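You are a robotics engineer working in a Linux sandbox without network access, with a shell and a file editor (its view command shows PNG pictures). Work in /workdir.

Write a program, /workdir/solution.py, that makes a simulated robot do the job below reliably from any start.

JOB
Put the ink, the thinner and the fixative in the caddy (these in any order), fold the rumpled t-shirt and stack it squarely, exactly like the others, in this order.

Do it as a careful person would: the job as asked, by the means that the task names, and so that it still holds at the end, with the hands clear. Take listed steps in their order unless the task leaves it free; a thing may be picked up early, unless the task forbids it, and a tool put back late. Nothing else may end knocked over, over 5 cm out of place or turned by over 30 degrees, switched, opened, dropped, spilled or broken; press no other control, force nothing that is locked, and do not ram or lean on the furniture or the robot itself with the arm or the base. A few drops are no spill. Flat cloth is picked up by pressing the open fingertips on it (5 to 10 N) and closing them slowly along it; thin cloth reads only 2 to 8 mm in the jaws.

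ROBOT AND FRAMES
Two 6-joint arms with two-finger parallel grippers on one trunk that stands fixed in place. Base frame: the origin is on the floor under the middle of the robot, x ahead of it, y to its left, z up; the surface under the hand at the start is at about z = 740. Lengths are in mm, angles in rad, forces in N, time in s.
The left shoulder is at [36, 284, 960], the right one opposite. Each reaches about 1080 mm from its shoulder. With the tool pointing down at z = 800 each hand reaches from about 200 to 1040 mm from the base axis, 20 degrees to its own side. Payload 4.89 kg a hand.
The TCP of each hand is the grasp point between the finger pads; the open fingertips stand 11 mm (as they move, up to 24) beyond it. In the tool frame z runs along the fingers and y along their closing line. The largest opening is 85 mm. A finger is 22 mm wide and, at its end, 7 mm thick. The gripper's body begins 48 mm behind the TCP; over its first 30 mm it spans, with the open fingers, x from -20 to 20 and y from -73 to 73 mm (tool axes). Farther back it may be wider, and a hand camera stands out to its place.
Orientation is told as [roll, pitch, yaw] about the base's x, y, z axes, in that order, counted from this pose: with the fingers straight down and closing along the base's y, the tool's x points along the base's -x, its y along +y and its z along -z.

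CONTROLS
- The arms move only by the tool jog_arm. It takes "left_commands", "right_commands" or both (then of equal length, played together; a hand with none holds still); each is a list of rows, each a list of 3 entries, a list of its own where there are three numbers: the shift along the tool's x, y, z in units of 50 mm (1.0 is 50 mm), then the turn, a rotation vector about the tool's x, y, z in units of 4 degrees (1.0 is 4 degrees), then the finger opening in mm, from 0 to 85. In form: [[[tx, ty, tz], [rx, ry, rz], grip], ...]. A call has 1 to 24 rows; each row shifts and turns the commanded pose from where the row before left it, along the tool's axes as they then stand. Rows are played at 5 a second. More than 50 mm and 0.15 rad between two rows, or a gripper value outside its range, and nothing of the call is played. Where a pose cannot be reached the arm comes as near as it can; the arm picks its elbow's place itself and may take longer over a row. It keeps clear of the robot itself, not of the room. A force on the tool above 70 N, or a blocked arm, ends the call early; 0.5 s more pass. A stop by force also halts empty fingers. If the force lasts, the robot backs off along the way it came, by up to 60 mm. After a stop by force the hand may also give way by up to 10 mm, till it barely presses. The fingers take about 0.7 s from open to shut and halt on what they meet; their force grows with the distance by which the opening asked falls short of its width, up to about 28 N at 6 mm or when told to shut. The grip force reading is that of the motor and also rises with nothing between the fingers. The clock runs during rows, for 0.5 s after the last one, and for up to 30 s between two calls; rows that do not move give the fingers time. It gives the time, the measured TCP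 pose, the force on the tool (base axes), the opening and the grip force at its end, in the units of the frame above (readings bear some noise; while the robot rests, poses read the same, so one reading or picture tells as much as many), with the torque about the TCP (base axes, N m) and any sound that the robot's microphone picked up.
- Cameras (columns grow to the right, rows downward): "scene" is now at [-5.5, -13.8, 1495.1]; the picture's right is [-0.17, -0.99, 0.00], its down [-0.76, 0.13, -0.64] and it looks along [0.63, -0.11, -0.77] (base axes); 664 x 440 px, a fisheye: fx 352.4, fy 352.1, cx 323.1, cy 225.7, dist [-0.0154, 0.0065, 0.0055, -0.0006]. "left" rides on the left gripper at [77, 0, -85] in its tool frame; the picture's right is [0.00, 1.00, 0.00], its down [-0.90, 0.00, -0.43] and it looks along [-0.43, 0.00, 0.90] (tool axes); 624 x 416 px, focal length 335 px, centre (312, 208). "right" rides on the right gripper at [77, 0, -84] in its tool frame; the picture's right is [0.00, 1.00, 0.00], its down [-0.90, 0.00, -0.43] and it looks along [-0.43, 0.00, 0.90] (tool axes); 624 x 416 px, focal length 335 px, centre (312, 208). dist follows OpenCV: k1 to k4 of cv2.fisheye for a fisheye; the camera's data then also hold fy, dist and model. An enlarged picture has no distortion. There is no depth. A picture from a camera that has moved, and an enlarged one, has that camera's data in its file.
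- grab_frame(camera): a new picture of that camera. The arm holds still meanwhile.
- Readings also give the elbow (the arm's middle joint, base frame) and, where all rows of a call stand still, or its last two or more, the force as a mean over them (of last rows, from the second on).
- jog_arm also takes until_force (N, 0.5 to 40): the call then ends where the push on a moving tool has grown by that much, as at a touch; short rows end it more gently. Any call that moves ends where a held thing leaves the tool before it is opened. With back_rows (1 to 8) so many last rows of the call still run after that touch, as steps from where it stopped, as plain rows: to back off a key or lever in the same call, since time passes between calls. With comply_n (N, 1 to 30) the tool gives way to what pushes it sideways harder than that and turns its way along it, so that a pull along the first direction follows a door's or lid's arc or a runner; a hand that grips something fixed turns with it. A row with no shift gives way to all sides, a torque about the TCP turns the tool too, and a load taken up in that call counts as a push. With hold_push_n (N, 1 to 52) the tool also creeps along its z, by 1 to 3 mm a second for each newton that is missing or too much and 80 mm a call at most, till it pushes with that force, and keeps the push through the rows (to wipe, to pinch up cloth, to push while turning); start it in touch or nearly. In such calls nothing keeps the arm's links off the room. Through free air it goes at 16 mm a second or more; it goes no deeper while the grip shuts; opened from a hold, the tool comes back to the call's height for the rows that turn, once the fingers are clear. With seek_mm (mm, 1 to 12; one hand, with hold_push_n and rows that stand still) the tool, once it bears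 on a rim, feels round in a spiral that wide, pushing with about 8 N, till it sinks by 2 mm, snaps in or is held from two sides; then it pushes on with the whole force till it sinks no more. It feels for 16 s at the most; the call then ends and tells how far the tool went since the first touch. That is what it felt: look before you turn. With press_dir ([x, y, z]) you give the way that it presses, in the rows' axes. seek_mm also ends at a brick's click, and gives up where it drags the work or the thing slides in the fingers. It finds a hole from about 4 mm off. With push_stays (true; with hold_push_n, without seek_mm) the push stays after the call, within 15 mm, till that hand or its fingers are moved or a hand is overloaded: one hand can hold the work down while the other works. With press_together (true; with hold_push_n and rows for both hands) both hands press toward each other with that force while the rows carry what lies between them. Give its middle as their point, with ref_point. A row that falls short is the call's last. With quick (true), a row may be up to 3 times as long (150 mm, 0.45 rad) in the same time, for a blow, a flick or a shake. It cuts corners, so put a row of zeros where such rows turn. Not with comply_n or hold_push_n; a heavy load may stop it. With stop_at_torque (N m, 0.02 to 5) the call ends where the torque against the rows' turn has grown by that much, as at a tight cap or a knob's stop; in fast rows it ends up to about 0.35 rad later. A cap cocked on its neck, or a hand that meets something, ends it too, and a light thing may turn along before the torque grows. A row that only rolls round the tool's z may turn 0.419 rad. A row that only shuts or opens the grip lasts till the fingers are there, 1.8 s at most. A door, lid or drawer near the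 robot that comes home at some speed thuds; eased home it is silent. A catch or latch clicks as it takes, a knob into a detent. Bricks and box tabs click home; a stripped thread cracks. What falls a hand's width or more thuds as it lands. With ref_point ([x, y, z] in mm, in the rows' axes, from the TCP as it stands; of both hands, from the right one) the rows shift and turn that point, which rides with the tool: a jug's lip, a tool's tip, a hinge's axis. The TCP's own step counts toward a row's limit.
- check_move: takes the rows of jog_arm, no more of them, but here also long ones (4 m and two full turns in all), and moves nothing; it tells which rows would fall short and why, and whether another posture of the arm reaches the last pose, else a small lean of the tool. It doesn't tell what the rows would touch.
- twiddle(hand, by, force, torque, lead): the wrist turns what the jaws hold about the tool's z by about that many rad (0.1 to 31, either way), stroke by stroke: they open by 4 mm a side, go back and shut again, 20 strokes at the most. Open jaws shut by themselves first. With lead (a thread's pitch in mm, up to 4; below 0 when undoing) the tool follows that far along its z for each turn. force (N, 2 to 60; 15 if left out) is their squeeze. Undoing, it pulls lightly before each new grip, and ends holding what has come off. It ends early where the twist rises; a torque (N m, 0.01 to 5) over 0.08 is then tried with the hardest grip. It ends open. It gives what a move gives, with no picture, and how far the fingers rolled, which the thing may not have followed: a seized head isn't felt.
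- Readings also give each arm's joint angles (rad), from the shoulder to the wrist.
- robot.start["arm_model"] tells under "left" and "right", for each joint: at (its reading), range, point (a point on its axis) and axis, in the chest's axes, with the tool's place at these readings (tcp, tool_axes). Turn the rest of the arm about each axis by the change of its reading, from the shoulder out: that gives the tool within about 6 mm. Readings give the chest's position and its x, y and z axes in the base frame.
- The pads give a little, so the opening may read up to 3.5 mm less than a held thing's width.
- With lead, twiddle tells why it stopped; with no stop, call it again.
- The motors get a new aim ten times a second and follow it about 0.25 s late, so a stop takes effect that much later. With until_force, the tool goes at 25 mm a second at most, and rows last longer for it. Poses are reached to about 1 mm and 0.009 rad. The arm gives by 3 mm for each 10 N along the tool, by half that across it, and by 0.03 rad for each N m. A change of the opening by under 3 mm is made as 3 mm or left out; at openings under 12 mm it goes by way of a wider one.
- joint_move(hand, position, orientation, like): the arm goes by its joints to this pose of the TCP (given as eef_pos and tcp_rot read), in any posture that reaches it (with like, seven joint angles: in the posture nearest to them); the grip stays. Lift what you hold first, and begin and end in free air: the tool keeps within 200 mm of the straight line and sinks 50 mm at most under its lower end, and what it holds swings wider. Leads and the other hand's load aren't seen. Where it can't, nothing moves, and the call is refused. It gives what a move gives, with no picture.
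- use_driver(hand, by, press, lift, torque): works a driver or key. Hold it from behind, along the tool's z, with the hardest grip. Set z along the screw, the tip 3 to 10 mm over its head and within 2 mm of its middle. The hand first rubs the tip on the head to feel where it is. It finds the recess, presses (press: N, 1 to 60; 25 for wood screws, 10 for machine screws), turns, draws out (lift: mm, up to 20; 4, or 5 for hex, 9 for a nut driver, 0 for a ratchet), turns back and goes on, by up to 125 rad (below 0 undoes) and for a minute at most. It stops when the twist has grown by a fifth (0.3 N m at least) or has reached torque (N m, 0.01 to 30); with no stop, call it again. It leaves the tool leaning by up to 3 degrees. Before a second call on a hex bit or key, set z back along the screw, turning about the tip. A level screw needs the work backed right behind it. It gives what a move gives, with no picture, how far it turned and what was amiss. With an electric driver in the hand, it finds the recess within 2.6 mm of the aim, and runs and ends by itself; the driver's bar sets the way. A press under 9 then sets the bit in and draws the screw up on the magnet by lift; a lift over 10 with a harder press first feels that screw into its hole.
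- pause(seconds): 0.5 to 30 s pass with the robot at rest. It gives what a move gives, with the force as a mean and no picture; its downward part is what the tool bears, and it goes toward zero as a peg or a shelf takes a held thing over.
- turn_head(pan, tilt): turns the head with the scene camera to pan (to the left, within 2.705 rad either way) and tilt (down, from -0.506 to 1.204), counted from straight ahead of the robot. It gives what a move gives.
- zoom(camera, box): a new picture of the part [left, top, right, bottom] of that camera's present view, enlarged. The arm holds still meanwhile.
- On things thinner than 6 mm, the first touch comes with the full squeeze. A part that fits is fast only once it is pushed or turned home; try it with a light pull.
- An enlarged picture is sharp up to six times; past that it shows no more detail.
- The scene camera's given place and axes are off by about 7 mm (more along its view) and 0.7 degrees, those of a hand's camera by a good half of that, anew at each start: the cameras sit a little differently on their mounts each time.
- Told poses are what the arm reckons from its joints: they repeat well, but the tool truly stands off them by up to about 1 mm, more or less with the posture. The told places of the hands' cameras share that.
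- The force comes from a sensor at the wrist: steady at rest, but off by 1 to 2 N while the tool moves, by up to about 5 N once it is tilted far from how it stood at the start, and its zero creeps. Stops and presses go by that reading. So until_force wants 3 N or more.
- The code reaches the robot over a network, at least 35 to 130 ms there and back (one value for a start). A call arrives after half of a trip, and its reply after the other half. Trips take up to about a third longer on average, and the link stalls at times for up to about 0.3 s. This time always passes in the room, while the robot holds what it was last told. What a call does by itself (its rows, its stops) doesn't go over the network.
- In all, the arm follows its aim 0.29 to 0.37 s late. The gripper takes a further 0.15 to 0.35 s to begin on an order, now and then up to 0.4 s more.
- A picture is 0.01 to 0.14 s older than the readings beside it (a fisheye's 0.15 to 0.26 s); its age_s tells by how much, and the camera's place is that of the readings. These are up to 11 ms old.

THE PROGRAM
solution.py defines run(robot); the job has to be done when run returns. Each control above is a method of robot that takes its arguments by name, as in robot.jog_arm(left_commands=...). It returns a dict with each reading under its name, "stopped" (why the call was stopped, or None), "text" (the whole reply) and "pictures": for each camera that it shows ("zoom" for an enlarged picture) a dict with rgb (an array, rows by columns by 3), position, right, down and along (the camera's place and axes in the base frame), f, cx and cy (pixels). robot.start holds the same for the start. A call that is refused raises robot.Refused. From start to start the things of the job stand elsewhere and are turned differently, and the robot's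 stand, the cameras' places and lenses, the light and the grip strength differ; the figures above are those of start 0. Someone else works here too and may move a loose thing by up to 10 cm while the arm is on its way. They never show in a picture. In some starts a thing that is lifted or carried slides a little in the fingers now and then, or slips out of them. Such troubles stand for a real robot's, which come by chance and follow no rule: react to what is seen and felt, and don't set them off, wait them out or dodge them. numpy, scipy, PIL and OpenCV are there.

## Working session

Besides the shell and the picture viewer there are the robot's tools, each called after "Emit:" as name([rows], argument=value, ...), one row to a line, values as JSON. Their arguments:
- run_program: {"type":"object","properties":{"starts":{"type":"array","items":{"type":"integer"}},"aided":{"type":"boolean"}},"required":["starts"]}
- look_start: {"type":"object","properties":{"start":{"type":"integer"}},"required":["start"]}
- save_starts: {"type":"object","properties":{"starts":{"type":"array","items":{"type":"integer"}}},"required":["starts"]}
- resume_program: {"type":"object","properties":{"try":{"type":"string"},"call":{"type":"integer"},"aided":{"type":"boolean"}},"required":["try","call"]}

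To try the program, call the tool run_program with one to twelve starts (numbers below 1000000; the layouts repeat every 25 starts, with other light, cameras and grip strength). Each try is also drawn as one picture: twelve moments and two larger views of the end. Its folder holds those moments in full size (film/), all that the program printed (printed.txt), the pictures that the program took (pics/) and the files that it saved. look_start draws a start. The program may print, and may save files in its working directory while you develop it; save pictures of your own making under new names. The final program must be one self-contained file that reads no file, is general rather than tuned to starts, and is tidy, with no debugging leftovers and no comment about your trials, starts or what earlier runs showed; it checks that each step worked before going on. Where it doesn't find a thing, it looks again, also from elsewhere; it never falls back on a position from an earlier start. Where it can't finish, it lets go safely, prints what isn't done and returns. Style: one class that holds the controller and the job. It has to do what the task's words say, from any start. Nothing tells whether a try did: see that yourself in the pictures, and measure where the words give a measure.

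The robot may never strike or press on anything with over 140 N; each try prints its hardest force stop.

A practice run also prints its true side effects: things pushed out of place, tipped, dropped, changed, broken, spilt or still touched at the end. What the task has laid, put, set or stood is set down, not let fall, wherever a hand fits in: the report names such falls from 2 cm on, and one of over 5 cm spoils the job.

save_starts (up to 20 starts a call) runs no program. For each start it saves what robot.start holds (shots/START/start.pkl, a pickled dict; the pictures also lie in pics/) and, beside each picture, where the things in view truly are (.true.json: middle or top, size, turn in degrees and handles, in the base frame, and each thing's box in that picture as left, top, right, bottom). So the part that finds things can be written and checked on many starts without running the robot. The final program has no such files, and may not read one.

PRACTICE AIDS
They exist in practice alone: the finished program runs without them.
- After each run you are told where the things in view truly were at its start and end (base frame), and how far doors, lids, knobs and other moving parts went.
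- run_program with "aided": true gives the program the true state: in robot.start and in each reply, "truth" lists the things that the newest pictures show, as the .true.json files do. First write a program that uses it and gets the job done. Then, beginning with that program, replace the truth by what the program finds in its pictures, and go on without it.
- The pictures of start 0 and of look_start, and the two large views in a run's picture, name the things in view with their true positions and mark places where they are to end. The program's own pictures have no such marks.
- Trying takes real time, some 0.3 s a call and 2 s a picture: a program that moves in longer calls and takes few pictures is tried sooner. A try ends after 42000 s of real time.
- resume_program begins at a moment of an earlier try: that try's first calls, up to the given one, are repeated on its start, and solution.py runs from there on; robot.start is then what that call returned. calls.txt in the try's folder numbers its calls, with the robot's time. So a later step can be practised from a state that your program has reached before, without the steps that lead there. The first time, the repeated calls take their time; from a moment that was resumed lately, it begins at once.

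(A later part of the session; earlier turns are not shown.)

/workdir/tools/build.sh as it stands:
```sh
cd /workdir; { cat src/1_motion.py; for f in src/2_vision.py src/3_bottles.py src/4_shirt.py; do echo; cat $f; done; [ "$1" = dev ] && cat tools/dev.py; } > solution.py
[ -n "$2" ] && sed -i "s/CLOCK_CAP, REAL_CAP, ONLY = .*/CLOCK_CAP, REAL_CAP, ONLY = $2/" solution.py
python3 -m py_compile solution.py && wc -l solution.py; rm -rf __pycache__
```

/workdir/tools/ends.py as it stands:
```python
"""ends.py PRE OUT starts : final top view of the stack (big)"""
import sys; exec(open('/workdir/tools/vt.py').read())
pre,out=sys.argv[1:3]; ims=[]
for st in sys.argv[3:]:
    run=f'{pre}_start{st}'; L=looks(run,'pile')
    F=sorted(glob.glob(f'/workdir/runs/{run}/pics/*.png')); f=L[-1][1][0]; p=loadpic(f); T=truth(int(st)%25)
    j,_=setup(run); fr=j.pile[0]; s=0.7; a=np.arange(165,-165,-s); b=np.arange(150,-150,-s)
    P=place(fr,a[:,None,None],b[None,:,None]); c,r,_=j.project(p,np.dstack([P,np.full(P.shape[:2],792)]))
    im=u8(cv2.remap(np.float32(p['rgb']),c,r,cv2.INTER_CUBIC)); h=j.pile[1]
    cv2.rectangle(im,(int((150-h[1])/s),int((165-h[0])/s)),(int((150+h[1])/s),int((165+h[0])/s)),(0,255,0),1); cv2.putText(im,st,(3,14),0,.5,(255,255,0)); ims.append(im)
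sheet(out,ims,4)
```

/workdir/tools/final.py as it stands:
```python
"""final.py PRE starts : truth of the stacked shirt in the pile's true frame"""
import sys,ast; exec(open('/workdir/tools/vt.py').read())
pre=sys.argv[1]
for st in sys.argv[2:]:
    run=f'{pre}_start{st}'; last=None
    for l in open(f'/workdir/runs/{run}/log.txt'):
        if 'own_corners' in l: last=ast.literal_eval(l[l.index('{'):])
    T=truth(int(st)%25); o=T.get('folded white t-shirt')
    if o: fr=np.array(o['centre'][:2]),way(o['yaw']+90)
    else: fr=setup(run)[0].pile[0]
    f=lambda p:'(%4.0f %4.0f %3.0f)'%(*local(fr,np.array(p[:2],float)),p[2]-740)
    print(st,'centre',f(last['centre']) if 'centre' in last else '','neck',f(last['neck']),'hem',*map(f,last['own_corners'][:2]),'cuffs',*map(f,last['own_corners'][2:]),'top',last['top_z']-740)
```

```bash
cd /workdir && cat src/4_shirt.py
```

```text
    # ---------------------------------------------------------------- handling cloth

    def tracks(self, waypoints, splay, yaws=None):
        """Tracks through waypoints {hand: (x, y, z) and perhaps a lean}.

        Two hands turn with the line between them, and lean apart by the splay.
        """
        pair = len(waypoints[0]) == 2
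        angles = np.unwrap([bearing(at["left"] - at["right"]) if pair else 0 for at in waypoints], period=360)
        yaws = yaws or dict.fromkeys(SIDE, angles[0])
        return {hand: [self.pose(at[hand], at[hand][2], yaws[hand] + angle - angles[0], 0,
                                 np.append(at[hand], [0, 0])[3:5] - pair * SIDE[hand] * splay * way(angle))
                       for at, angle in zip(waypoints, angles)] for hand in waypoints[0]}

    @staticmethod
    def abreast(centre, z, angle, span):
        """A waypoint with the hands a span apart; the left one is at this bearing from the right one."""
        return {hand: np.append(centre + side * span / 2 * way(angle), z) for hand, side in SIDE.items()}

    def swing(self, start, goal, span):
        """Waypoints from one (x, y, z, bearing) of the two hands to another, the span staying the same."""
        stages = np.linspace(start, goal, int(abs(goal[3] - start[3]) / 20) + 2)[1:]
        return [self.abreast(stage[:2], stage[2], stage[3], span) for stage in stages]

    @staticmethod
    def arcs(starts, goals, end_height, roll=0.0, least_height=32):
        """Waypoints that turn a flap over, the fingers rolling with it by some degrees."""
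        def on_arc(start, goal, angle):
            share = (1 - np.cos(angle)) / 2
            height = (end_height + roll / 5) * angle / np.pi + max(0.3 * length(goal - start), least_height) * np.sin(angle)
            return np.array([*start + share * (goal - start), TABLE + height, *share * roll * unit(start - goal)])

        return [{hand: on_arc(starts[hand], goals[hand], angle) for hand in starts}
                for angle in np.linspace(0, np.pi, 7)]

    def options(self, plans, splays=(0,), yaw=None):
        yaws = None if yaw is None else dict.fromkeys(SIDE, yaw)
        return [self.tracks(plan, splay, yaws) for splay in splays for plan in plans]

    def grasp(self, options, twists=(0, -40, 40, 90), opening=36, press=False, least_width=0.6):
        """Pinches the cloth at the start of the tracks that suit the hands best; gives the tracks from there."""
        tracks = self.best_tracks(options, twists)
        empty = {hand: self.fit(hand, track[0]) for hand, track in tracks.items()}
        self.travel({hand: self.altered(self.backed(pose), opening=opening) for hand, pose in empty.items()})
        for attempt in range(3):
            self.pinch(empty, opening, press or attempt > 0)
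            empty = {hand: pose + self.pose(7 * unit(self.cloth_centre - pose[:2]), 0, 0, 0)
                     for hand, pose in empty.items() if self.width(hand) <= max(least_width - attempt, 0.6)}
            if not empty:
                return {hand: track[1:] for hand, track in tracks.items()}
        raise RuntimeError("the pinch doesn't take")

    def pinch(self, poses, opening, press):
        """Sets the open fingertips on the cloth, shuts them along it and lifts a little."""
        def over(pose, height, gap):
            slopes = np.abs(self.axes(pose)[2, :2])
            return self.altered(pose, z=pose[2] + height + slopes @ [11, opening / 2], opening=gap)

        if any(self.opening[hand] != opening for hand in poses):
            self.fingers(poses, opening)
        if not self.move({hand: [over(pose, 30, opening), over(pose, 10 if press else 0, opening)]
                          for hand, pose in poses.items()}):
            raise RuntimeError("the fingers met something on their way down")
        if press:
            self.fingers(poses, opening, rows=6, hold_push_n=7)
            self.fingers(poses, 0, hold_push_n=7)
        else:
            self.fingers(poses, 0)
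        self.move({hand: [self.altered(self.where(hand), z=self.where(hand)[2] + 12)] for hand in poses})

    def holds(self, hand):
        return self.opening[hand] == 0 and self.width(hand) > 0.6

    def carry(self, tracks, step=45.0, needs_all=True):
        """Follows the tracks with the cloth; a stop is passed over as long as the hands that are needed still hold."""
        for _ in range(4):
            hand = next(iter(tracks))
            path = np.array([self.where(hand)] + list(tracks[hand]))[:, :3]
            arrived = self.move(tracks, step)
            if needs_all and not all(map(self.holds, tracks)):
                raise RuntimeError("the cloth slipped out")
            if arrived:
                return
            here = self.where(hand)[:3]
            leg = np.argmin(length(path[:-1] - here) + length(path[1:] - here) - length(np.diff(path, axis=0)))
            tracks = {hand: track[leg:] for hand, track in tracks.items()}
        raise RuntimeError("an arm is blocked")

    def carry_on(self, waypoints):
        """Carries the cloth from where the hands are through further waypoints."""
        def room(tracks):
            bodies = [[self.body(hand, self.fit(hand, pose)) for pose in track[1:]] for hand, track in tracks.items()]
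            return min(20, *map(self.headroom, sum(bodies, [])), *(map(self.gap, *bodies) if len(bodies) == 2 else ()))

        now = {hand: self.where(hand) for hand in waypoints[0]}
        waypoints = [{hand: pose[:3] for hand, pose in now.items()}] + waypoints
        yaws = {hand: pose[5] for hand, pose in now.items()}
        tracks = max((self.tracks(waypoints, splay, yaws) for splay in (0, 12, 24, -12)), key=room)
        self.carry({hand: track[1:] for hand, track in tracks.items()})

    def let_go(self, hands, opening=32):
        """Opens the fingers and draws them back."""
        self.fingers(hands, opening)
        self.move({hand: [self.backed(self.where(hand))] for hand in hands})

    def room_at(self, points):
        """How far points on the table are from its edges and from the things on it."""
        depth, sideways = local(self.table, points)
        return np.min([depth, TABLE_DEPTH - 30 - depth, sideways - 20,
                       self.off_box(self.boxes["pile"], points), self.off_box(self.boxes["caddy"], points) - 15], axis=0)

    def work_place(self, outline, stages, angles):
        """The frame on the free table that takes a shape and suits the hands best for the work on it.

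        The outline lists (along, half width) in rising order. A stage is the splays that it allows and the plans by
        which it can be done, with their waypoints given in the frame.
        """
        origins, axes = GRID[50:500:7, 200:800:7].reshape(-1, 2), way(np.array(angles, float))
        frames = origins[None], axes[:, None]
        stations, halves = np.transpose(outline)
        room_map, room = self.room_at(GRID), np.inf
        for along in np.union1d(stations, np.arange(stations[0], stations[-1], 50)):
            for across in np.interp(along, stations, halves) * np.linspace(-1, 1, 7):
                cells = np.int32((place(frames, along, across) - GRID[0, 0]) / CELL)
                room = np.minimum(room, room_map[tuple(np.clip(cells, 0, np.array(room_map.shape) - 1).T)].T)

        def lean(plan):
            return np.max([self.lean_needed(hand, place(frames, along, across), z) * (1 if z < HOVER else 0.5)
                           for at in plan for hand, (along, across, z) in at.items()], axis=0)

        def hands_room(frame, splays, plans):
            plans = [[{hand: np.append(place(frame, *point[:2]), point[2]) for hand, point in at.items()}
                      for at in plan] for plan in plans]
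            return self.choose(self.options(plans, splays, bearing(frame[1]) if len(plans[0][0]) == 1 else None))[1]

        leans = np.array([np.min([lean(plan) for plan in plans], axis=0) for _, plans in stages])
        cost = leans.max(0) + leans.mean(0) + np.interp(room, (-60, -10, 12, 60), (3000, 50, 7, 0))
        cost += 0.03 * np.abs(np.array(angles) - np.mean(angles))[:, None]
        cramp, tried = np.zeros_like(cost), {}
        while len(tried) < 120:
            angle, origin = np.unravel_index((cost + cramp).argmin(), cost.shape)
            if (angle, origin) in tried:
                break
            lack = 28 - min(28, *(hands_room((origins[origin], axes[angle]), *stage) for stage in stages))
            distance = length(origins - origins[origin]) + 250 * length(axes - axes[angle])[:, None]
            cramp = np.maximum(cramp, 1.5 * (lack - 0.6 * distance))
            tried[angle, origin] = cost[angle, origin] + 1.5 * lack
        angle, origin = min(tried, key=tried.get)
        return origins[origin], axes[angle]

    @staticmethod
    def level(*places):
        """A plan with the hands side by side in a frame, from places (along, half span, height)."""
        return [{hand: (along, side * half, TABLE + height) for hand, side in SIDE.items()}
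                for along, half, height in places]

    def fold_place(self, angles=range(-90, 31, 5)):
        """Where the shirt is to lie flat, from its collar toward its hem."""
        stages = [((0, 24), [self.level((-54, 145, 540), (428, 145, 7))]),
                  ((22, 30), [self.level((417, 62, 0), (62, 62, 27))])]
        for side, (along, start, goal) in itertools.product((1, -1), ((120, 208, -10), (430, 140, 43))):
            flap = (along, side * start, TABLE), (along, side * goal, TABLE + 20)
            stages.append(((0,), [[{hand: point} for point in flap] for hand in SIDE]))
        return self.work_place([(-25, 55), *SHIRT], stages, angles)

    def sleeves_place(self):
        """Where the shirt is laid by its sleeves: the frame between the hands as they let go."""
        stages = [((0,), [self.level((-367, 235, 490), (0, 235, 7))]), ((0, 24), [self.level((-290, 145, 0))])]
        return self.work_place([(-340, 170), (-130, 170), (-80, 235), (20, 235)], stages, range(-70, 21, 10))

    @staticmethod
    def lay_profile(hang):
        """How far short of their goal and how high the hands are as they lay cloth that hangs this far."""
        return (hang + 42, TABLE + hang + 37), (hang + 30, TABLE + hang + 7), (45, TABLE + 22), (0, TABLE + 7)

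    def spread(self, points, by_hem, fold_place):
        """Lifts the shirt by two points, pulls it taut and lays it down, dragging it flat.

        Held by the hem it is laid in the fold place, else where there is most room.
        Gives the frame of the lay (between the hands, the way they went) and where the hands let go.
        """
        centre, span = (points["left"] + points["right"]) / 2, length(points["left"] - points["right"])
        angle = 90 + wrap(bearing(points["left"] - points["right"]) - 90)
        lays = {True: ((place(fold_place, 428), fold_place[1]), 440), False: (self.sleeves_place(), 325)}
        frame, hang = lays[by_hem]
        top, turned = TABLE + (540 if by_hem else 490), np.clip(angle, 55, 120)
        spots = centre + np.concatenate([radius * way(np.arange(0, 360, 15.0)) for radius in (90, 190)])
        cost = 0.2 * length(spots - place(frame, -hang))
        cost += np.maximum(130 - np.minimum(self.room_at(spots), self.room_at((centre + spots) / 2)), 0)
        for hand, side in SIDE.items():
            cost += self.lean_needed(hand, spots + side * span / 2 * way(turned), top)
            cost += np.maximum(local(self.table, spots + side * 270 * way(turned))[0] - TABLE_DEPTH + 130, 0)
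        stage = [*spots[cost.argmin()], top, turned]
        lift = [self.abreast(centre, TABLE + height, angle, span) for height in (0, 110)]
        lift += self.swing([*centre, TABLE + 110, angle], stage, span)

        def laying(frame, hang, span):
            turned = bearing(frame[1]) + 90
            profile = self.lay_profile(hang)
            return (self.swing(stage, [*place(frame, -profile[0][0]), stage[2], turned], span)
                    + [self.abreast(place(frame, -short), z, turned, span) for short, z in profile])

        tracks = self.grasp(self.options([lift + laying(frame, hang, 290 if by_hem else 410)], (0, 12, 24)), (0, -40, 40))
        self.carry({hand: track[:len(lift) - 1] for hand, track in tracks.items()})
        span = self.pull_taut(stage)
        frame, hang = lays[by_hem and span < 345]
        self.carry_on([self.abreast(np.array(stage[:2]), stage[2], stage[3], span)] + laying(frame, hang, span))
        ends = [self.where(hand)[:2] for hand in SIDE]
        self.let_go(SIDE)
        return frame, ends

    def pull_taut(self, stage):
        """Draws the hands apart till the cloth pulls; gives the span at which it is just slack."""
        goal = self.abreast(np.array(stage[:2]), stage[2], stage[3], 540)
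        self.move({hand: [np.append(goal[hand], self.where(hand)[3:])] for hand in SIDE}, until_force=3)
        if not all(map(self.holds, SIDE)):
            raise RuntimeError("the cloth slipped out")
        return length(self.where("left")[:2] - self.where("right")[:2]) - 22

    def trail(self, hand):
        """Lays the shirt, which hangs from one hand, out on the free table, with an end toward each hand."""
        other = next(iter(SIDE.keys() - {hand}))
        path = [(-400, 0, TABLE + 540), (-30, 0, TABLE + 40), (0, 0, TABLE + 7)]
        ends = [[dict(zip(SIDE, pair))] for pair in itertools.permutations([(0, 0, TABLE), (-420, 0, TABLE)])]
        stages = [((0,), [[{hand: point} for point in path]]), ((0,), ends)]
        frame = self.work_place([(-470, 110), (-260, 150), (30, 70)], stages, [*range(-135, -44, 15), *range(45, 136, 15)])
        self.move({other: [self.altered(self.where(other), z=max(self.where(other)[2], HOVER), opening=36)]})
        now = self.where(hand)
        self.travel({hand: self.altered(now, z=max(now[2], HOVER))})
        self.carry_on([{hand: np.append(now[:2], TABLE + 540)}]
                      + [{hand: np.append(place(frame, along), z)} for along, _, z in path])
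        self.let_go([hand])

    def move_clear(self, point, z, yaw):
        """Takes the shirt at one point, with the hand that suits it, and trails it out."""
        plans = [[{hand: np.append(point, z)}] for hand in SIDE]
        self.trail(*self.grasp(self.options(plans, yaw=yaw), press=z > TABLE))

    def start_afresh(self):
        """Moves the shirt clear by the corner that is easiest to take; if it isn't on the table, it is on the pile."""
        if self.cloth_centre is None:
            return self.take_off_pile()
        corners = self.corners()
        lean = np.min([self.lean_needed(hand, corners, TABLE) for hand in SIDE], axis=0)
        ease = np.minimum(self.room_at(corners), 120) - 3 * lean + 0.2 * length(corners - self.cloth_centre)
        outward = unit(corners[ease.argmax()] - self.cloth_centre)
        point = self.grip_point(-length(self.cloth - corners[ease.argmax()]), left_of(outward))
        self.move_clear(point, TABLE, bearing(outward))
< truncated lines 249-318 >
...tations, across = local(frame, self.cloth)
        band = across[np.abs(stations - along) < 6]
        if not band.size:
            raise RuntimeError("the t-shirt isn't lying as it should")
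        return np.array([band.min(), band.max()])

    def centred(self, frame, near, far):
        """The frame through the cloth's middle at two stations, one counted from each end, beginning at its start."""
        for _ in range(2):
            along = local(frame, self.cloth)[0]
            first, last = (place(frame, station, self.edges(frame, station).mean())
                           for station in (along.min() + near, along.max() - far))
            frame = first, unit(last - first)
        return place(frame, local(frame, self.cloth)[0].min()), frame[1]

    def flat_frame(self, hem):
        """The shirt's frame, from the collar toward the hem, if it lies flat all the way; else None."""
        frame = self.centred(((hem[0] + hem[1]) / 2, -left_of(unit(hem[0] - hem[1]))), 28, 45)
        along, across = local(frame, self.cloth)
        body = [place(frame, a, b) for a in range(35, 400, 12) for b in np.linspace(-1, 1, 21) * min(a + 40, 135)]
        flat = 415 < along.max() < 480 and np.abs(across).max() < 270 and self.on_cloth(np.array(body)).mean() > 0.97
        return frame if flat else None

    def flatten(self):
        """Lifts and lays the shirt until it lies flat on its face in the fold place; gives its frame."""
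        guess = expected = last_lay = None
        failures = 0
        best_place = self.fold_place()
        for _ in range(20):
            self.check_time()
            try:
                if failures > 1:
                    guess, expected, last_lay, failures = None, None, None, 0
                    self.start_afresh()
                self.look_at_shirt(guess)
                fold_place = best_place
                hem = self.find_hem(expected)
                frame = hem and self.flat_frame(hem)
                face_down = self.print_area < 1500
                if last_lay and frame and face_down and frame[1] @ fold_place[1] > 0.93 and (
                        length(place(frame, 220) - place(fold_place, 220)) < 80):
                    return frame
                points = self.grip_points(hem or self.far_corners(last_lay))
                if frame:
                    points = points if face_down else points[::-1]
                    if abs(wrap(bearing(points[0] - points[1]) - 90)) > 112:
                        points, fold_place = points[::-1], self.fold_place(angles=[-88])
                else:
                    points = sorted((points, points[::-1]), key=self.awkwardness)[failures]
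                points = dict(zip(SIDE, points))
                needy = max(SIDE, key=lambda hand: length(points[hand] - BASE[hand]))
                if length(points[needy] - BASE[needy]) > (1070 if frame else 1010):
                    guess, last_lay = (self.cloth_centre + self.fetch(points[needy], needy)) / 2, None
                    continue
                laid, ends = self.spread(points, bool(hem), fold_place)
                by_hem = bool(hem) and length(ends[0] - ends[1]) <= 345
                guess, last_lay, failures = place(laid, -210 if by_hem else -150), (laid, ends), 0
                expected = laid[1] if by_hem else -laid[1]
            except self.setbacks as setback:
                if self.recover(setback):
                    guess = expected = last_lay = None
                    failures = 0
                else:
                    failures += 1
        raise RuntimeError("the t-shirt doesn't come flat")

    def awkwardness(self, points):
        """How badly a pair of points suits the left and the right hand."""
        leans = [self.lean_needed(hand, point, TABLE) for hand, point in zip(SIDE, points)]
        return sum(leans) + 0.3 * (points[1][1] - points[0][1])

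    def far_corners(self, last_lay):
        """Two corners to lift by: the one that hung lowest and the held one farther from it, or the two farthest apart."""
        corners = self.corners()
        if last_lay is not None:
            frame, ends = last_lay
            lowest = corners[local(frame, corners)[0].argmin()]
            held = corners[length(corners - max(ends, key=lambda end: length(end - lowest))).argmin()]
            if length(held - lowest) > 200:
                return [held, lowest]
        return list(max(itertools.combinations(corners, 2), key=lambda pair: length(pair[0] - pair[1])))

    # ---------------------------------------------------------------- folding and stacking

    def collar_lane(self, frame):
        """How far the collar's middle, between its two tips, lies to the left of a frame that starts at the collar."""
        along, across = local(frame, self.cloth)
        lanes = np.arange(-90, 91, 2.0)
        rim = np.array([along[np.abs(across - lane) < 2].min(initial=along.min() + 45) for lane in lanes])
        tips = np.minimum(rim[:-10] + rim[10:] - 2 * rim[5:-5], 12)
        return lanes[29:-29][ndimage.gaussian_filter1d(tips[:-48] + tips[48:], 1.5).argmax()]

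    def demand(self, errors, limit, complaint):
        """Raises if an error passes the limit, which widens as time runs short."""
        if np.abs(errors).max() > limit * np.interp(self.state["clock"] / TIME_LIMIT, (0.4, 0.8), (1, 1.6)):
            raise RuntimeError(complaint)

    def flaps(self, frame, side, crease):
        """Where to pinch the sleeve and the hem's corner, as far as they lie beyond a crease, and where to lay them."""
        along, across = local(frame, self.cloth)
        across = across * side
        starts, goals = [], []
        for part, scores, slack in ((along < 260, across - 0.35 * np.abs(along - 125), 24),
                                    (along > 330, across + along, 16)):
            if (across[part] > crease + 36).any():
                starts.append(self.grip_point(scores - 1000 * ~part, left_of(frame[1])))
                station, offset = local(frame, starts[-1])
                goals.append(place(frame, station, side * (2 * crease + slack) - offset))
        return starts, goals

    def fold_side(self, frame, side, crease, other_half):
        """Folds one side in, with both hands if they can; gives the frame in which the shirt then lies.

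        The crease is to be this far from the middle, and at the hem the other edge is other_half from it.
        """
        def options(pairings, starts, goals):
            return self.options([self.arcs(dict(zip(hands, starts)), dict(zip(hands, goals)), 16, roll)
                                 for roll in ROLLS for hands in pairings], yaw=bearing(frame[1]))

        for attempt in range(5):
            collar = place(frame, local(frame, self.cloth)[0].min(), self.collar_lane(frame))
            frame = collar, unit(place(frame, 400, self.edges(frame, 400)[int(side < 0)] + side * other_half) - collar)
            starts, goals = self.flaps(frame, side, crease)
            if not starts:
                return frame
            if attempt == 4:
                break
            both = options([hands for hands in itertools.permutations(SIDE) if len(starts) == 2
                            and self.lean_needed(hands[1], starts[1], TABLE) < HEM_LEAN], starts, goals)
            if both and self.choose(both, (0, -20, 20))[1] > 6:
                tracks = self.grasp(both, (0, -20, 20))
            else:
                goal = goals[0] - LONE_SHIFT * (len(starts) - 1) * frame[1]
                tracks = self.grasp(options([[hand] for hand in SIDE], starts, [goal]))
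            self.carry(tracks, 30, needs_all=False)
            self.let_go(tracks)
            self.look_at_shirt(place(frame, 220), height=10)
        raise RuntimeError("a side doesn't stay folded")

    def fold_sides(self, frame):
        """Folds the flat shirt to a strip; gives the strip's frame."""
        first = -1 if length(place(frame, 220, -150)) < length(place(frame, 220, 150)) else 1
        frame = self.fold_side(frame, first, FOLDED_HALF_WIDTH, np.ptp(self.edges(frame, 400)) / 2)
        excess = first * self.edges(frame, 120)[int(first > 0)] - FOLDED_HALF_WIDTH
        frame = self.fold_side(frame, -first, FOLDED_HALF_WIDTH - np.clip(0.4 * excess, -6, 6), FOLDED_HALF_WIDTH)
        frame = self.centred(frame, 90, 50)
        widths = np.array([np.ptp(self.edges(frame, station)) for station in (90, 150, 220)])
        self.demand(widths - 2 * FOLDED_HALF_WIDTH - 6, 24, "the strip is not as wide as the pile")
        self.demand(local(frame, self.cloth)[1], FOLDED_HALF_WIDTH + 32, "the sides aren't folded straight")
        lane = self.collar_lane(frame)
        self.demand(lane, 22, "the collar is off the middle")
        return place(frame, 0, lane / 2), frame[1]

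    def end_corners(self, frame, inset, margin):
        """Places for the two hands just inside the corners of a strip's far end, and the strip's length."""
        along, across = local(frame, self.cloth)
        end = np.median([along[np.abs(across - lane) < 5].max(initial=0) for lane in np.linspace(-60, 60, 7)])
        edges = self.edges(frame, end - 32)
        return {"left": place(frame, end - inset, edges[1] - margin),
                "right": place(frame, end - inset, edges[0] + margin)}, end

    def fold_hem(self, frame):
        """Folds the hem up to the collar; gives the packet's frame."""
        starts, end = self.end_corners(frame, 28, 20)
        station = 2 * FOLDED_LENGTH - (end - 28) + 33
        lanes = local(frame, np.array([starts[hand] for hand in SIDE]))[1]
        half_span = min(np.ptp(lanes) / 2, FOLDED_HALF_WIDTH - 20)
        goals = {hand: place(frame, station, lanes.mean() + side * half_span) for hand, side in SIDE.items()}
        options = self.options([self.arcs(starts, goals, 29, roll) for roll in ROLLS], (22, 30))
        self.carry(self.grasp(options, (0,), press=True), 30)
        self.let_go(SIDE)
        self.look_at_shirt(place(frame, 115), NARROW, height=16)
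        along = local(frame, self.cloth)[0]
        axis = unit(place(frame, along.max() - 35, self.edges(frame, along.max() - 35).mean()) - frame[0])
        frame = frame[0] + along.min() * axis, axis
        self.demand(np.ptp(along) - FOLDED_LENGTH - 3, 22, "the packet is not as long as the pile")
        self.demand(local(frame, self.cloth)[1], FOLDED_HALF_WIDTH + 29, "the hem isn't folded straight")
        return frame

    def stack(self, frame):
        """Lifts the packet by its fold and lays it, face up, on the pile."""
        starts, end = self.end_corners(frame, 22, 24)
        self.measure_pile()
        pile, top, hang = self.pile[0], TABLE + 40, end - 25
        centre, span = (starts["left"] + starts["right"]) / 2, length(starts["left"] - starts["right"])
        aside = local(frame, centre)[1]
        angle, pile_angle = bearing(frame[1]) + 90, bearing(pile[1]) + 90
        last = 42 - end / 2
        raised = [*centre - 0.8 * hang * frame[1], top + hang + 20, angle]
        waypoints = [self.abreast(centre - back * frame[1], TABLE + height, angle, span)
                     for back, height in ((0, 0), (15, 50))]
        waypoints += self.swing([*centre, TABLE, angle], raised, span)
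        waypoints += self.swing(raised, [*place(pile, last + hang + 40, aside), top + hang + 50, pile_angle], span)
        lowering = [self.abreast(place(pile, last + short, aside), top + height, pile_angle, span)
                    for short, height in ((hang + 30, hang), (25, 45), (0, 28))]
        tracks = self.grasp(self.options([waypoints + lowering], (18, 26)), (0,), 50, press=True, least_width=3.5)
        self.carry({hand: track[:-3] for hand, track in tracks.items()})
        self.carry({hand: track[-3:] for hand, track in tracks.items()}, 30)
        self.let_go(SIDE, 34)

    def stack_fault(self):
        """How far the stack's edges, its size, its turn or its print's middle are off those of the pile before."""
        frame, half, _ = self.pile
        now = self.find_pile(self.survey(frame[0], 450, NARROW), TABLE + 58)
        if now is None:
            return np.inf
        (centre, axis), growth, motif = now[0], now[1] - half, now[2]
        overhang = np.abs(local(frame, centre)) + growth
        return max(*overhang, *2 * growth - 4, 150 * length(axis - frame[1]), abs(local(frame, motif)[1]))

    def take_off_pile(self):
        frame = self.pile[0]
        self.cloth_centre = frame[0]
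        self.move_clear(place(frame, 50), TABLE + 52, bearing(frame[1]))

    def fold_and_stack(self):
        self.measure_pile()
        on_pile = False
        for _ in range(4):
            try:
                if on_pile:
                    self.check_time(needed=350)
                    on_pile = False
                    self.take_off_pile()
                self.stack(self.fold_hem(self.fold_sides(self.flatten())))
                on_pile = True
                if self.stack_fault() < STACK_TOLERANCE:
                    return
            except self.setbacks as setback:
                self.recover(setback)
        raise RuntimeError("it doesn't come out square")

    # ---------------------------------------------------------------- the whole job

    def check_time(self, needed=0):
        if self.state["clock"] + needed > TIME_LIMIT:
            raise TimeoutError("out of time")

    def recover(self, setback):
        """Gets the hands free after a setback, setting down what they hold; tells whether they had lifted it."""
        print("Setback:", setback)
        shut = [hand for hand in SIDE if self.opening[hand] == 0]
        holding = [hand for hand in shut if self.holds(hand)]
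        bottle = [hand for hand in holding if self.width(hand) > 20]
        high = [hand for hand in holding if self.where(hand)[2] > TABLE + 70
                or self.off_box(self.boxes["pile"], self.where(hand)[:2]) < 0]
        moved = any(self.where(hand)[2] > TABLE + 40 for hand in shut)
        try:
            if bottle:
                self.move({bottle[0]: [self.altered(self.where(bottle[0]), z=BOTTLE_GRIP)]}, until_force=4)
            elif high:
                self.trail(high[0])
        except self.setbacks as second:
            print("Setback:", second)
        shut = [hand for hand in shut if self.opening[hand] == 0]
        if shut:
            self.let_go(shut, 44)
        return moved

    def run(self):
        bottles = self.stow_bottles, "the bottles are not all in the caddy"
        for step, undone in (bottles, (self.fold_and_stack, "the t-shirt is not neatly folded and stacked"), bottles):
            try:
                step()
            except (TimeoutError, *self.setbacks) as reason:
                print(f"Not done: {undone} ({reason}).")
        try:
            self.travel(REST)
        except self.setbacks as reason:
            print(f"The arms are not back at rest ({reason}).")


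def run(robot):
    Job(robot).run()
```

```bash
cd /workdir && bash tools/build.sh dev '720, 9500, None'; cp solution.py runs/sol_018.py; grep -n "CLOCK_CAP, REAL_CAP" solution.py
```

```text
1463 solution.py
1331:LOG = open("log.txt", "w"); T0 = time.time(); CLOCK_CAP, REAL_CAP, ONLY = 720, 9500, None
```

Emit:
run_program(starts=[200,203,205,212,219,221,201,208,215,206,210,217], aided=true)

```text
start 200: the program ran to its end; ended at 324 s after 166 calls; force stops 0; side effects: none; picture: runs/018_start200/film.png
truly, at the start (base frame, mm): ink middle [442.0, 17.0, 777.0], turned -4.0 degrees; paint caddy top [640.0, -65.0, 744.0], turned -90.0 degrees; thinner middle [560.0, -52.0, 777.0], turned 120.0 degrees; fixative middle [455.0, 106.0, 777.0], turned 37.0 degrees; painted t-shirt middle [839.0, -40.0, 772.0], its own corners (two of the hem, then the upper outer ends) [[765.0, -13.0, 741.0], [835.0, -34.0, 741.0], [845.0, -151.0, 741.0], [820.0, 52.0, 741.0]], the middle of its top edge [907.0, -94.0, 745.0], 21% lying open; caddy middle [640.0, -65.0, 757.0], turned -90.0 degrees
truly, at the end (base frame, mm): ink middle [682.0, -83.0, 781.0], turned -31.0 degrees; paint caddy top [678.0, -83.0, 744.0], turned -116.0 degrees; thinner middle [659.0, -131.0, 781.0], turned 141.0 degrees; fixative middle [697.0, -34.0, 781.0], turned 27.0 degrees; painted t-shirt middle [371.0, -139.0, 797.0], its own corners (two of the hem, then the upper outer ends) [[444.0, -123.0, 785.0], [449.0, -171.0, 792.0], [374.0, -122.0, 792.0], [357.0, -147.0, 786.0]], the middle of its top edge [478.0, -138.0, 791.0], 25% lying open; folded white t-shirt middle [384.0, -141.0, 771.0], turned -88.0 degrees; folded white t-shirt middle [394.0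, -137.0, 750.0], turned -91.0 degrees; caddy middle [678.0, -83.0, 757.0], turned -116.0 degrees
cut
end 324 9527

start 203: the program ran to its end; ended at 300 s after 159 calls; force stops 0; side effects: none; picture: runs/018_start203/film.png
truly, at the start (base frame, mm): ink middle [571.0, 30.0, 777.0], turned -72.0 degrees; paint caddy top [619.0, -222.0, 744.0], turned -104.0 degrees; thinner middle [668.0, 99.0, 777.0], turned 52.0 degrees; fixative middle [712.0, -48.0, 777.0], turned -167.0 degrees; painted t-shirt middle [894.0, -152.0, 772.0], its own corners (two of the hem, then the upper outer ends) [[822.0, -185.0, 741.0], [887.0, -151.0, 741.0], [976.0, -227.0, 741.0], [816.0, -100.0, 741.0]], the middle of its top edge [981.0, -143.0, 745.0], 20% lying open; caddy middle [619.0, -222.0, 757.0], turned -104.0 degrees; folded white t-shirt middle [389.0, -192.0, 771.0], turned -91.0 degrees; folded white t-shirt middle [399.0, -190.0, 750.0], turned -94.0 degrees
truly, at the end (base frame, mm): ink middle [621.0, -223.0, 781.0], turned -73.0 degrees; paint caddy top [619.0, -222.0, 744.0], turned -104.0 degrees; thinner middle [632.0, -174.0, 781.0], turned 51.0 degrees; fixative middle [607.0, -271.0, 781.0], turned -167.0 degrees; painted t-shirt middle [375.0, -183.0, 797.0], its own corners (two of the hem, then the upper outer ends) [[466.0, -159.0, 796.0], [465.0, -208.0, 792.0], [384.0, -219.0, 789.0], [373.0, -166.0, 787.0]], the middle of its top edge [483.0, -183.0, 793.0], 24% lying open; folded white t-shirt middle [389.0, -192.0, 771.0], turned -91.0 degrees; folded white t-shirt middle [399.0, -190.0, 750.0], turned -94.0 degrees
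end 300 9218

start 205: the program ran to its end; ended at 315 s after 162 calls; force stops 0; side effects: none; picture: runs/018_start205/film.png
truly, at the start (base frame, mm): ink middle [717.0, 175.0, 777.0], turned -96.0 degrees; paint caddy top [518.0, 150.0, 744.0], turned -156.0 degrees; thinner middle [662.0, 119.0, 777.0], turned -97.0 degrees; fixative middle [629.0, -89.0, 777.0], turned 145.0 degrees; painted t-shirt middle [833.0, -3.0, 772.0], its own corners (two of the hem, then the upper outer ends) [[756.0, -20.0, 741.0], [826.0, 0.0, 741.0], [898.0, -93.0, 741.0], [767.0, 64.0, 741.0]], the middle of its top edge [920.0, -12.0, 745.0], 20% lying open; caddy middle [518.0, 150.0, 757.0], turned -156.0 degrees; folded white t-shirt middle [409.0, -92.0, 771.0], turned -92.0 degrees; folded white t-shirt middle [419.0, -91.0, 750.0], turned -95.0 degrees
truly, at the end (base frame, mm): ink middle [515.0, 150.0, 781.0], turned -98.0 degrees; thinner middle [468.0, 129.0, 781.0], turned -98.0 degrees; fixative middle [560.0, 170.0, 781.0], turned 145.0 degrees; painted t-shirt middle [389.0, -92.0, 797.0], its own corners (two of the hem, then the upper outer ends) [[471.0, -66.0, 785.0], [473.0, -128.0, 798.0], [400.0, -73.0, 797.0], [381.0, -116.0, 783.0]], the middle of its top edge [494.0, -92.0, 790.0], 24% lying open
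end 315 9146

start 212: the program ran to its end; ended at 291 s after 159 calls; force stops 0; side effects: none; picture: runs/018_start212/film.png
truly, at the start (base frame, mm): ink middle [639.0, -25.0, 777.0], turned 120.0 degrees; paint caddy top [664.0, -178.0, 744.0], turned -83.0 degrees; thinner middle [627.0, 100.0, 777.0], turned -102.0 degrees; fixative middle [521.0, 51.0, 777.0], turned -59.0 degrees; painted t-shirt middle [805.0, -41.0, 772.0], its own corners (two of the hem, then the upper outer ends) [[735.0, -78.0, 741.0], [797.0, -41.0, 741.0], [890.0, -111.0, 741.0], [724.0, 7.0, 741.0]], the middle of its top edge [890.0, -28.0, 745.0], 21% lying open; folded white t-shirt middle [353.0, -160.0, 771.0], turned -89.0 degrees; caddy middle [664.0, -178.0, 757.0], turned -83.0 degrees; folded white t-shirt middle [363.0, -156.0, 750.0], turned -91.0 degrees
truly, at the end (base frame, mm): ink middle [665.0, -224.0, 781.0], turned 122.0 degrees; paint caddy top [664.0, -178.0, 744.0], turned -83.0 degrees; thinner middle [653.0, -124.0, 781.0], turned -103.0 degrees; fixative middle [659.0, -172.0, 781.0], turned -44.0 degrees; painted t-shirt middle [330.0, -164.0, 797.0], its own corners (two of the hem, then the upper outer ends) [[411.0, -113.0, 792.0], [419.0, -177.0, 792.0], [358.0, -233.0, 783.0], [316.0, -134.0, 789.0]], the middle of its top edge [439.0, -154.0, 787.0], 26% lying open; folded white t-shirt middle [353.0, -160.0, 771.0], turned -89.0 degrees
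end 291 8932

start 219: the program ran to its end; ended at 298 s after 159 calls; force stops 0; side effects: none; picture: runs/018_start219/film.png
truly, at the start (base frame, mm): ink middle [641.0, -100.0, 777.0], turned 89.0 degrees; paint caddy top [696.0, -239.0, 744.0], turned -98.0 degrees; thinner middle [669.0, 27.0, 777.0], turned 145.0 degrees; fixative middle [478.0, 21.0, 777.0], turned 135.0 degrees; painted t-shirt middle [870.0, -180.0, 772.0], its own corners (two of the hem, then the upper outer ends) [[792.0, -167.0, 741.0], [864.0, -175.0, 741.0], [896.0, -288.0, 741.0], [834.0, -93.0, 741.0]], the middle of its top edge [946.0, -221.0, 745.0], 21% lying open; caddy middle [696.0, -239.0, 757.0], turned -98.0 degrees; folded white t-shirt middle [392.0, -210.0, 771.0], turned -90.0 degrees; folded white t-shirt middle [402.0, -207.0, 750.0], turned -93.0 degrees
truly, at the end (base frame, mm): ink middle [688.0, -288.0, 781.0], turned 88.0 degrees; paint caddy top [696.0, -239.0, 744.0], turned -98.0 degrees; thinner middle [696.0, -236.0, 781.0], turned 145.0 degrees; fixative middle [702.0, -191.0, 781.0], turned 133.0 degrees; painted t-shirt middle [378.0, -201.0, 799.0], its own corners (two of the hem, then the upper outer ends) [[462.0, -178.0, 797.0], [457.0, -215.0, 783.0], [387.0, -230.0, 783.0], [377.0, -195.0, 783.0]], the middle of its top edge [484.0, -195.0, 788.0], 25% lying open; folded white t-shirt middle [392.0, -210.0, 771.0], turned -90.0 degrees; folded white t-shirt middle [402.0, -207.0, 750.0], turned -93.0 degrees
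end 298 8854

start 221: the program ran to its end; ended at 315 s after 172 calls; force stops 0; side effects: none; picture: runs/018_start221/film.png
truly, at the start (base frame, mm): ink middle [713.0, -131.0, 777.0], turned -23.0 degrees; paint caddy top [666.0, -289.0, 744.0], turned -105.0 degrees; thinner middle [888.0, -80.0, 777.0], turned -55.0 degrees; fixative middle [738.0, 57.0, 777.0], turned 138.0 degrees; painted t-shirt middle [887.0, -342.0, 772.0], its own corners (two of the hem, then the upper outer ends) [[820.0, -301.0, 741.0], [884.0, -335.0, 741.0], [871.0, -451.0, 741.0], [886.0, -248.0, 741.0]], the middle of its top edge [943.0, -408.0, 745.0], 20% lying open; folded white t-shirt middle [486.0, -82.0, 771.0], turned -133.0 degrees; caddy middle [666.0, -289.0, 757.0], turned -105.0 degrees; folded white t-shirt middle [497.0, -86.0, 750.0], turned -135.0 degrees
truly, at the end (base frame, mm): ink middle [652.0, -335.0, 781.0], turned -24.0 degrees; paint caddy top [666.0, -289.0, 744.0], turned -105.0 degrees; thinner middle [665.0, -286.0, 781.0], turned -54.0 degrees; fixative middle [678.0, -239.0, 781.0], turned 138.0 degrees; painted t-shirt middle [473.0, -63.0, 797.0], its own corners (two of the hem, then the upper outer ends) [[575.0, -94.0, 797.0], [493.0, -145.0, 797.0], [487.0, -45.0, 790.0], [465.0, -52.0, 786.0]], the middle of its top edge [543.0, -138.0, 808.0], 24% lying open
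end 314 9490

start 201: the program ran to its end; ended at 321 s after 161 calls; force stops 0; side effects: none; picture: runs/018_start201/film.png
truly, at the start (base frame, mm): ink middle [388.0, 90.0, 777.0], turned -57.0 degrees; paint caddy top [572.0, -72.0, 744.0], turned -100.0 degrees; thinner middle [455.0, 101.0, 777.0], turned -138.0 degrees; fixative middle [677.0, 97.0, 777.0], turned -46.0 degrees; painted t-shirt middle [788.0, -96.0, 772.0], its own corners (two of the hem, then the upper outer ends) [[709.0, -99.0, 741.0], [782.0, -92.0, 741.0], [836.0, -195.0, 741.0], [735.0, -18.0, 741.0]], the middle of its top edge [871.0, -120.0, 745.0], 21% lying open; caddy middle [572.0, -72.0, 757.0], turned -100.0 degrees; folded white t-shirt middle [350.0, -118.0, 771.0], turned -88.0 degrees; folded white t-shirt middle [360.0, -112.0, 750.0], turned -90.0 degrees
truly, at the end (base frame, mm): ink middle [582.0, -21.0, 781.0], turned -52.0 degrees; paint caddy top [572.0, -72.0, 744.0], turned -100.0 degrees; thinner middle [565.0, -123.0, 781.0], turned -95.0 degrees; fixative middle [573.0, -77.0, 781.0], turned -48.0 degrees; painted t-shirt middle [329.0, -120.0, 796.0], its own corners (two of the hem, then the upper outer ends) [[443.0, -53.0, 785.0], [417.0, -181.0, 786.0], [343.0, -85.0, 800.0], [348.0, -147.0, 804.0]], the middle of its top edge [435.0, -143.0, 783.0], 27% lying open; folded white t-shirt middle [350.0, -118.0, 771.0], turned -88.0 degrees; folded white t-shirt middle [360.0, -112.0, 750.0], turned -90.0 degrees; caddy middle [572.0, -72.0, 757.0], turned -100.0 degrees
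cut
end 321 9587

start 208: the program ran to its end; ended at 304 s after 171 calls; force stops 0; side effects: none; picture: runs/018_start208/film.png
truly, at the start (base frame, mm): ink middle [437.0, 66.0, 777.0], turned 26.0 degrees; paint caddy top [659.0, -94.0, 744.0], turned -54.0 degrees; thinner middle [535.0, 146.0, 777.0], turned 22.0 degrees; fixative middle [639.0, 28.0, 777.0], turned 144.0 degrees; painted t-shirt middle [886.0, 30.0, 772.0], its own corners (two of the hem, then the upper outer ends) [[808.0, 44.0, 741.0], [880.0, 36.0, 741.0], [912.0, -77.0, 741.0], [850.0, 118.0, 741.0]], the middle of its top edge [962.0, -10.0, 745.0], 20% lying open; folded white t-shirt middle [399.0, -123.0, 771.0], turned -89.0 degrees; folded white t-shirt middle [409.0, -119.0, 750.0], turned -91.0 degrees; caddy middle [659.0, -94.0, 757.0], turned -54.0 degrees
truly, at the end (base frame, mm): ink middle [630.0, -49.0, 781.0], turned 24.0 degrees; paint caddy top [659.0, -94.0, 744.0], turned -54.0 degrees; thinner middle [660.0, -89.0, 781.0], turned 22.0 degrees; fixative middle [688.0, -129.0, 781.0], turned 145.0 degrees; painted t-shirt middle [387.0, -119.0, 797.0], its own corners (two of the hem, then the upper outer ends) [[466.0, -86.0, 791.0], [460.0, -182.0, 790.0], [399.0, -78.0, 805.0], [444.0, -145.0, 789.0]], the middle of its top edge [505.0, -121.0, 783.0], 28% lying open
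end 304 8863

start 215: the program ran to its end; ended at 295 s after 159 calls; force stops 0; side effects: shirt is still touched; picture: runs/018_start215/film.png
truly, at the start (base frame, mm): ink middle [506.0, 92.0, 777.0], turned -113.0 degrees; paint caddy top [708.0, -143.0, 744.0], turned -101.0 degrees; thinner middle [579.0, 56.0, 777.0], turned 129.0 degrees; fixative middle [649.0, 112.0, 777.0], turned 67.0 degrees; painted t-shirt middle [882.0, 22.0, 772.0], its own corners (two of the hem, then the upper outer ends) [[808.0, 50.0, 741.0], [877.0, 28.0, 741.0], [885.0, -89.0, 741.0], [864.0, 114.0, 741.0]], the middle of its top edge [948.0, -34.0, 745.0], 21% lying open; caddy middle [708.0, -143.0, 757.0], turned -101.0 degrees; folded white t-shirt middle [398.0, -93.0, 771.0], turned -85.0 degrees; folded white t-shirt middle [410.0, -86.0, 750.0], turned -88.0 degrees
truly, at the end (base frame, mm): ink middle [720.0, -96.0, 781.0], turned -113.0 degrees; paint caddy top [708.0, -143.0, 744.0], turned -101.0 degrees; thinner middle [701.0, -201.0, 781.0], turned -155.0 degrees; fixative middle [711.0, -143.0, 781.0], turned 73.0 degrees; painted t-shirt middle [395.0, -92.0, 799.0], its own corners (two of the hem, then the upper outer ends) [[461.0, -47.0, 813.0], [475.0, -178.0, 790.0], [426.0, -48.0, 806.0], [438.0, -102.0, 803.0]], the middle of its top edge [501.0, -59.0, 783.0], 26% lying open; folded white t-shirt middle [398.0, -93.0, 771.0], turned -85.0 degrees; folded white t-shirt middle [410.0, -86.0, 750.0], turned -88.0 degrees; caddy middle [708.0, -143.0, 757.0], turned -101.0 degrees
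cut
end 295 9535

start 206: the program ran to its end; ended at 353 s after 184 calls; force stops 0; side effects: shirt is still touched; picture: runs/018_start206/film.png
truly, at the start (base frame, mm): ink middle [744.0, 202.0, 777.0], turned 30.0 degrees; paint caddy top [610.0, -57.0, 744.0], turned -110.0 degrees; thinner middle [440.0, 124.0, 777.0], turned -155.0 degrees; fixative middle [592.0, 133.0, 777.0], turned -118.0 degrees; painted t-shirt middle [788.0, -60.0, 772.0], its own corners (two of the hem, then the upper outer ends) [[710.0, -76.0, 741.0], [780.0, -58.0, 741.0], [851.0, -151.0, 741.0], [722.0, 8.0, 741.0]], the middle of its top edge [874.0, -71.0, 745.0], 21% lying open; caddy middle [610.0, -57.0, 757.0], turned -110.0 degrees; folded white t-shirt middle [353.0, -70.0, 771.0], turned -88.0 degrees; folded white t-shirt middle [363.0, -65.0, 750.0], turned -91.0 degrees
truly, at the end (base frame, mm): ink middle [631.0, -11.0, 781.0], turned 30.0 degrees; paint caddy top [610.0, -57.0, 744.0], turned -110.0 degrees; thinner middle [613.0, -60.0, 781.0], turned -156.0 degrees; fixative middle [599.0, -106.0, 781.0], turned -118.0 degrees; painted t-shirt middle [509.0, 297.0, 752.0], its own corners (two of the hem, then the upper outer ends) [[411.0, 331.0, 755.0], [415.0, 303.0, 747.0], [492.0, 331.0, 747.0], [489.0, 271.0, 763.0]], the middle of its top edge [406.0, 324.0, 742.0], 24% lying open; caddy middle [610.0, -57.0, 757.0], turned -110.0 degrees; folded white t-shirt middle [363.0, -65.0, 750.0], turned -91.0 degrees; folded white t-shirt middle [353.0, -70.0, 771.0], turned -88.0 degrees
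cut
end 353 9699

start 210: the program ran to its end; ended at 324 s after 172 calls; force stops 0; side effects: shirt is still touched; picture: runs/018_start210/film.png
truly, at the start (base frame, mm): ink middle [630.0, 13.0, 777.0], turned 30.0 degrees; paint caddy top [700.0, -126.0, 744.0], turned -93.0 degrees; thinner middle [464.0, 138.0, 777.0], turned 39.0 degrees; fixative middle [675.0, 143.0, 777.0], turned 46.0 degrees; painted t-shirt middle [844.0, 2.0, 772.0], its own corners (two of the hem, then the upper outer ends) [[766.0, 15.0, 741.0], [838.0, 8.0, 741.0], [870.0, -105.0, 741.0], [807.0, 90.0, 741.0]], the middle of its top edge [921.0, -38.0, 745.0], 21% lying open; caddy middle [700.0, -126.0, 757.0], turned -93.0 degrees; folded white t-shirt middle [401.0, -61.0, 771.0], turned -90.0 degrees; folded white t-shirt middle [411.0, -58.0, 750.0], turned -92.0 degrees
truly, at the end (base frame, mm): ink middle [697.0, -174.0, 781.0], turned 30.0 degrees; paint caddy top [700.0, -126.0, 744.0], turned -93.0 degrees; thinner middle [700.0, -76.0, 781.0], turned 38.0 degrees; fixative middle [698.0, -128.0, 781.0], turned 46.0 degrees; painted t-shirt middle [394.0, -58.0, 797.0], its own corners (two of the hem, then the upper outer ends) [[469.0, -24.0, 798.0], [468.0, -102.0, 788.0], [431.0, -15.0, 807.0], [421.0, -91.0, 796.0]], the middle of its top edge [517.0, -65.0, 781.0], 25% lying open; folded white t-shirt middle [401.0, -61.0, 771.0], turned -90.0 degrees; folded white t-shirt middle [411.0, -58.0, 750.0], turned -92.0 degrees; caddy middle [700.0, -126.0, 757.0], turned -93.0 degrees
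cut
end 324 9635

start 217: the program ran to its end; ended at 338 s after 184 calls; force stops 0; side effects: shirt is still touched; picture: runs/018_start217/film.png
truly, at the start (base frame, mm): ink middle [542.0, -48.0, 777.0], turned -131.0 degrees; paint caddy top [652.0, -103.0, 744.0], turned -119.0 degrees; thinner middle [699.0, 87.0, 777.0], turned -140.0 degrees; fixative middle [765.0, 52.0, 777.0], turned 22.0 degrees; painted t-shirt middle [901.0, -131.0, 772.0], its own corners (two of the hem, then the upper outer ends) [[821.0, -130.0, 741.0], [894.0, -127.0, 741.0], [943.0, -233.0, 741.0], [851.0, -50.0, 741.0]], the middle of its top edge [983.0, -159.0, 745.0], 21% lying open; folded white t-shirt middle [402.0, -205.0, 771.0], turned -89.0 degrees; folded white t-shirt middle [412.0, -201.0, 750.0], turned -92.0 degrees; caddy middle [652.0, -103.0, 757.0], turned -119.0 degrees
truly, at the end (base frame, mm): ink middle [675.0, -56.0, 781.0], turned -130.0 degrees; paint caddy top [652.0, -103.0, 744.0], turned -119.0 degrees; thinner middle [648.0, -103.0, 781.0], turned -142.0 degrees; fixative middle [625.0, -143.0, 781.0], turned 84.0 degrees; painted t-shirt middle [551.0, -196.0, 956.0], its own corners (two of the hem, then the upper outer ends) [[535.0, -173.0, 851.0], [534.0, -237.0, 856.0], [561.0, -143.0, 940.0], [549.0, -241.0, 948.0]], the middle of its top edge [554.0, -194.0, 835.0], 9% lying open; caddy middle [652.0, -103.0, 757.0], turned -119.0 degrees; folded white t-shirt middle [402.0, -205.0, 771.0], turned -89.0 degrees; folded white t-shirt middle [412.0, -201.0, 750.0], turned -92.0 degrees
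cut
end 338 9545
```

```bash
cd /workdir && cat tools/stages.py | head -40 && python3 tools/ends.py 018 e18 200 203 205 212 219 221 201 208 215 210 && python3 tools/final.py 018 200 203 205 212 219 221 201 208 215 210
```

```text
"""stages.py PRE OUT SCALE starts : fold stages in the shirt's frame (from the last flat_frame on)"""
import sys,os; exec(open('/workdir/tools/vt.py').read())
pre,out,s=sys.argv[1],sys.argv[2],float(sys.argv[3]); rows=[]
def fine(j,P,fr,a,b,z):
    Q=place(fr,a[:,None,None],b[None,:,None]); Q=np.dstack([Q,np.full(Q.shape[:2],z)]); im=np.zeros(Q.shape,np.float32); best=np.full(Q.shape[:2],1e9)
    for p in P:
        c,r,_=j.project(p,Q); ok=cv2.remap(p['free'],c,r,cv2.INTER_NEAREST)>0; d=np.where(ok,length(Q[...,:2]-p['position'][:2]),1e9); t=d<best; im[t]=cv2.remap(np.float32(p['rgb']),c,r,cv2.INTER_CUBIC)[t]; best=np.minimum(best,d)
    return u8(im*200/np.percentile(im,95))
for st in sys.argv[4:]:
    st,*k=st.split(':'); run=f'{pre}_start{st}'; j,T=setup(run); n=0; fl=[]
    for l in open(f'/workdir/runs/{run}/log.txt'):
        if l[0].isdigit(): n=int(l.split()[0])
        if l.startswith('   flat_frame (('): fl.append((n,[float(x) for x in re.findall(r'-?\d+\.?\d*',l)]))
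    n0,_=fl[int(k[0]) if k else -1]; L=[x for x in looks(run) if x[0]>=n0][:8]; row=[]
    for i,(n,F) in enumerate(L):
        P=[getpic(j,f) for f in F]; j.find_cloth(P,746)
        if i==0: fr=j.flat_frame(j.find_hem(None))
        w=250 if i<int(os.environ.get("WIDE",4)) else 140; a=np.arange(470,-25,-s); b=np.arange(w,-w,-s); im=fine(j,P,fr,a,b,746 if i<4 else 756)
        for y,c in ((0,(255,255,0)),(92,(0,255,0)),(-92,(0,255,0))):
            x=int((w-y)/s); im[::4,x]=c
        for y in (0,223): im[int((470-y)/s),::4]=(0,255,0)
        cv2.putText(im,f'{st}:{n}',(3,12),0,.45,(255,255,0)); row.append(im)
    rows.append(np.hstack(row))
sheet(out,rows,1)
200 centre ( 139  430  14) neck (  34  461   2) hem (  58  513  15) (  30  388  16) cuffs ( 139  460  16) ( 127  409  23) top 44
203 centre ( -14    9  57) neck (  94   11  53) hem (  76   34  56) (  76  -15  52) cuffs (  -5  -27  49) ( -16   26  47) top 86
205 centre ( -20    0  57) neck (  85    4  50) hem (  61   29  45) (  65  -33  58) cuffs ( -10   20  57) ( -27  -24  43) top 89
212 centre ( -23   -4  57) neck (  86    4  47) hem (  59   46  52) (  66  -18  52) cuffs (   4  -73  43) ( -37   27  49) top 83
219 centre ( -14    9  59) neck (  92   15  48) hem (  70   32  57) (  65   -5  43) cuffs (  -5  -20  43) ( -15   15  43) top 90
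221 centre ( -22    5  57) neck (  80   -2  68) hem (  73   52  57) (  48  -41  57) cuffs ( -25   28  50) ( -36    8  46) top 92
201 centre ( 159  395  15) neck (  56  419   2) hem ( 115  447  25) (  33  380  14) cuffs ( 171  429   9) ( 146  371  13) top 61
208 centre ( -12    4  57) neck ( 106    0  43) hem (  68   36  51) (  60  -60  50) cuffs (   1   45  65) (  45  -23  49) top 82
215 centre ( 148  359  15) neck (  46  415   2) hem (  67  415   3) (  79  344  44) cuffs ( 139  403  15) ( 113  352  16) top 59
210 centre ( 117  367  14) neck (   4  392   2) hem (  29  396   8) (  14  367   8) cuffs ( 100  413  13) (  98  331  11) top 47
```

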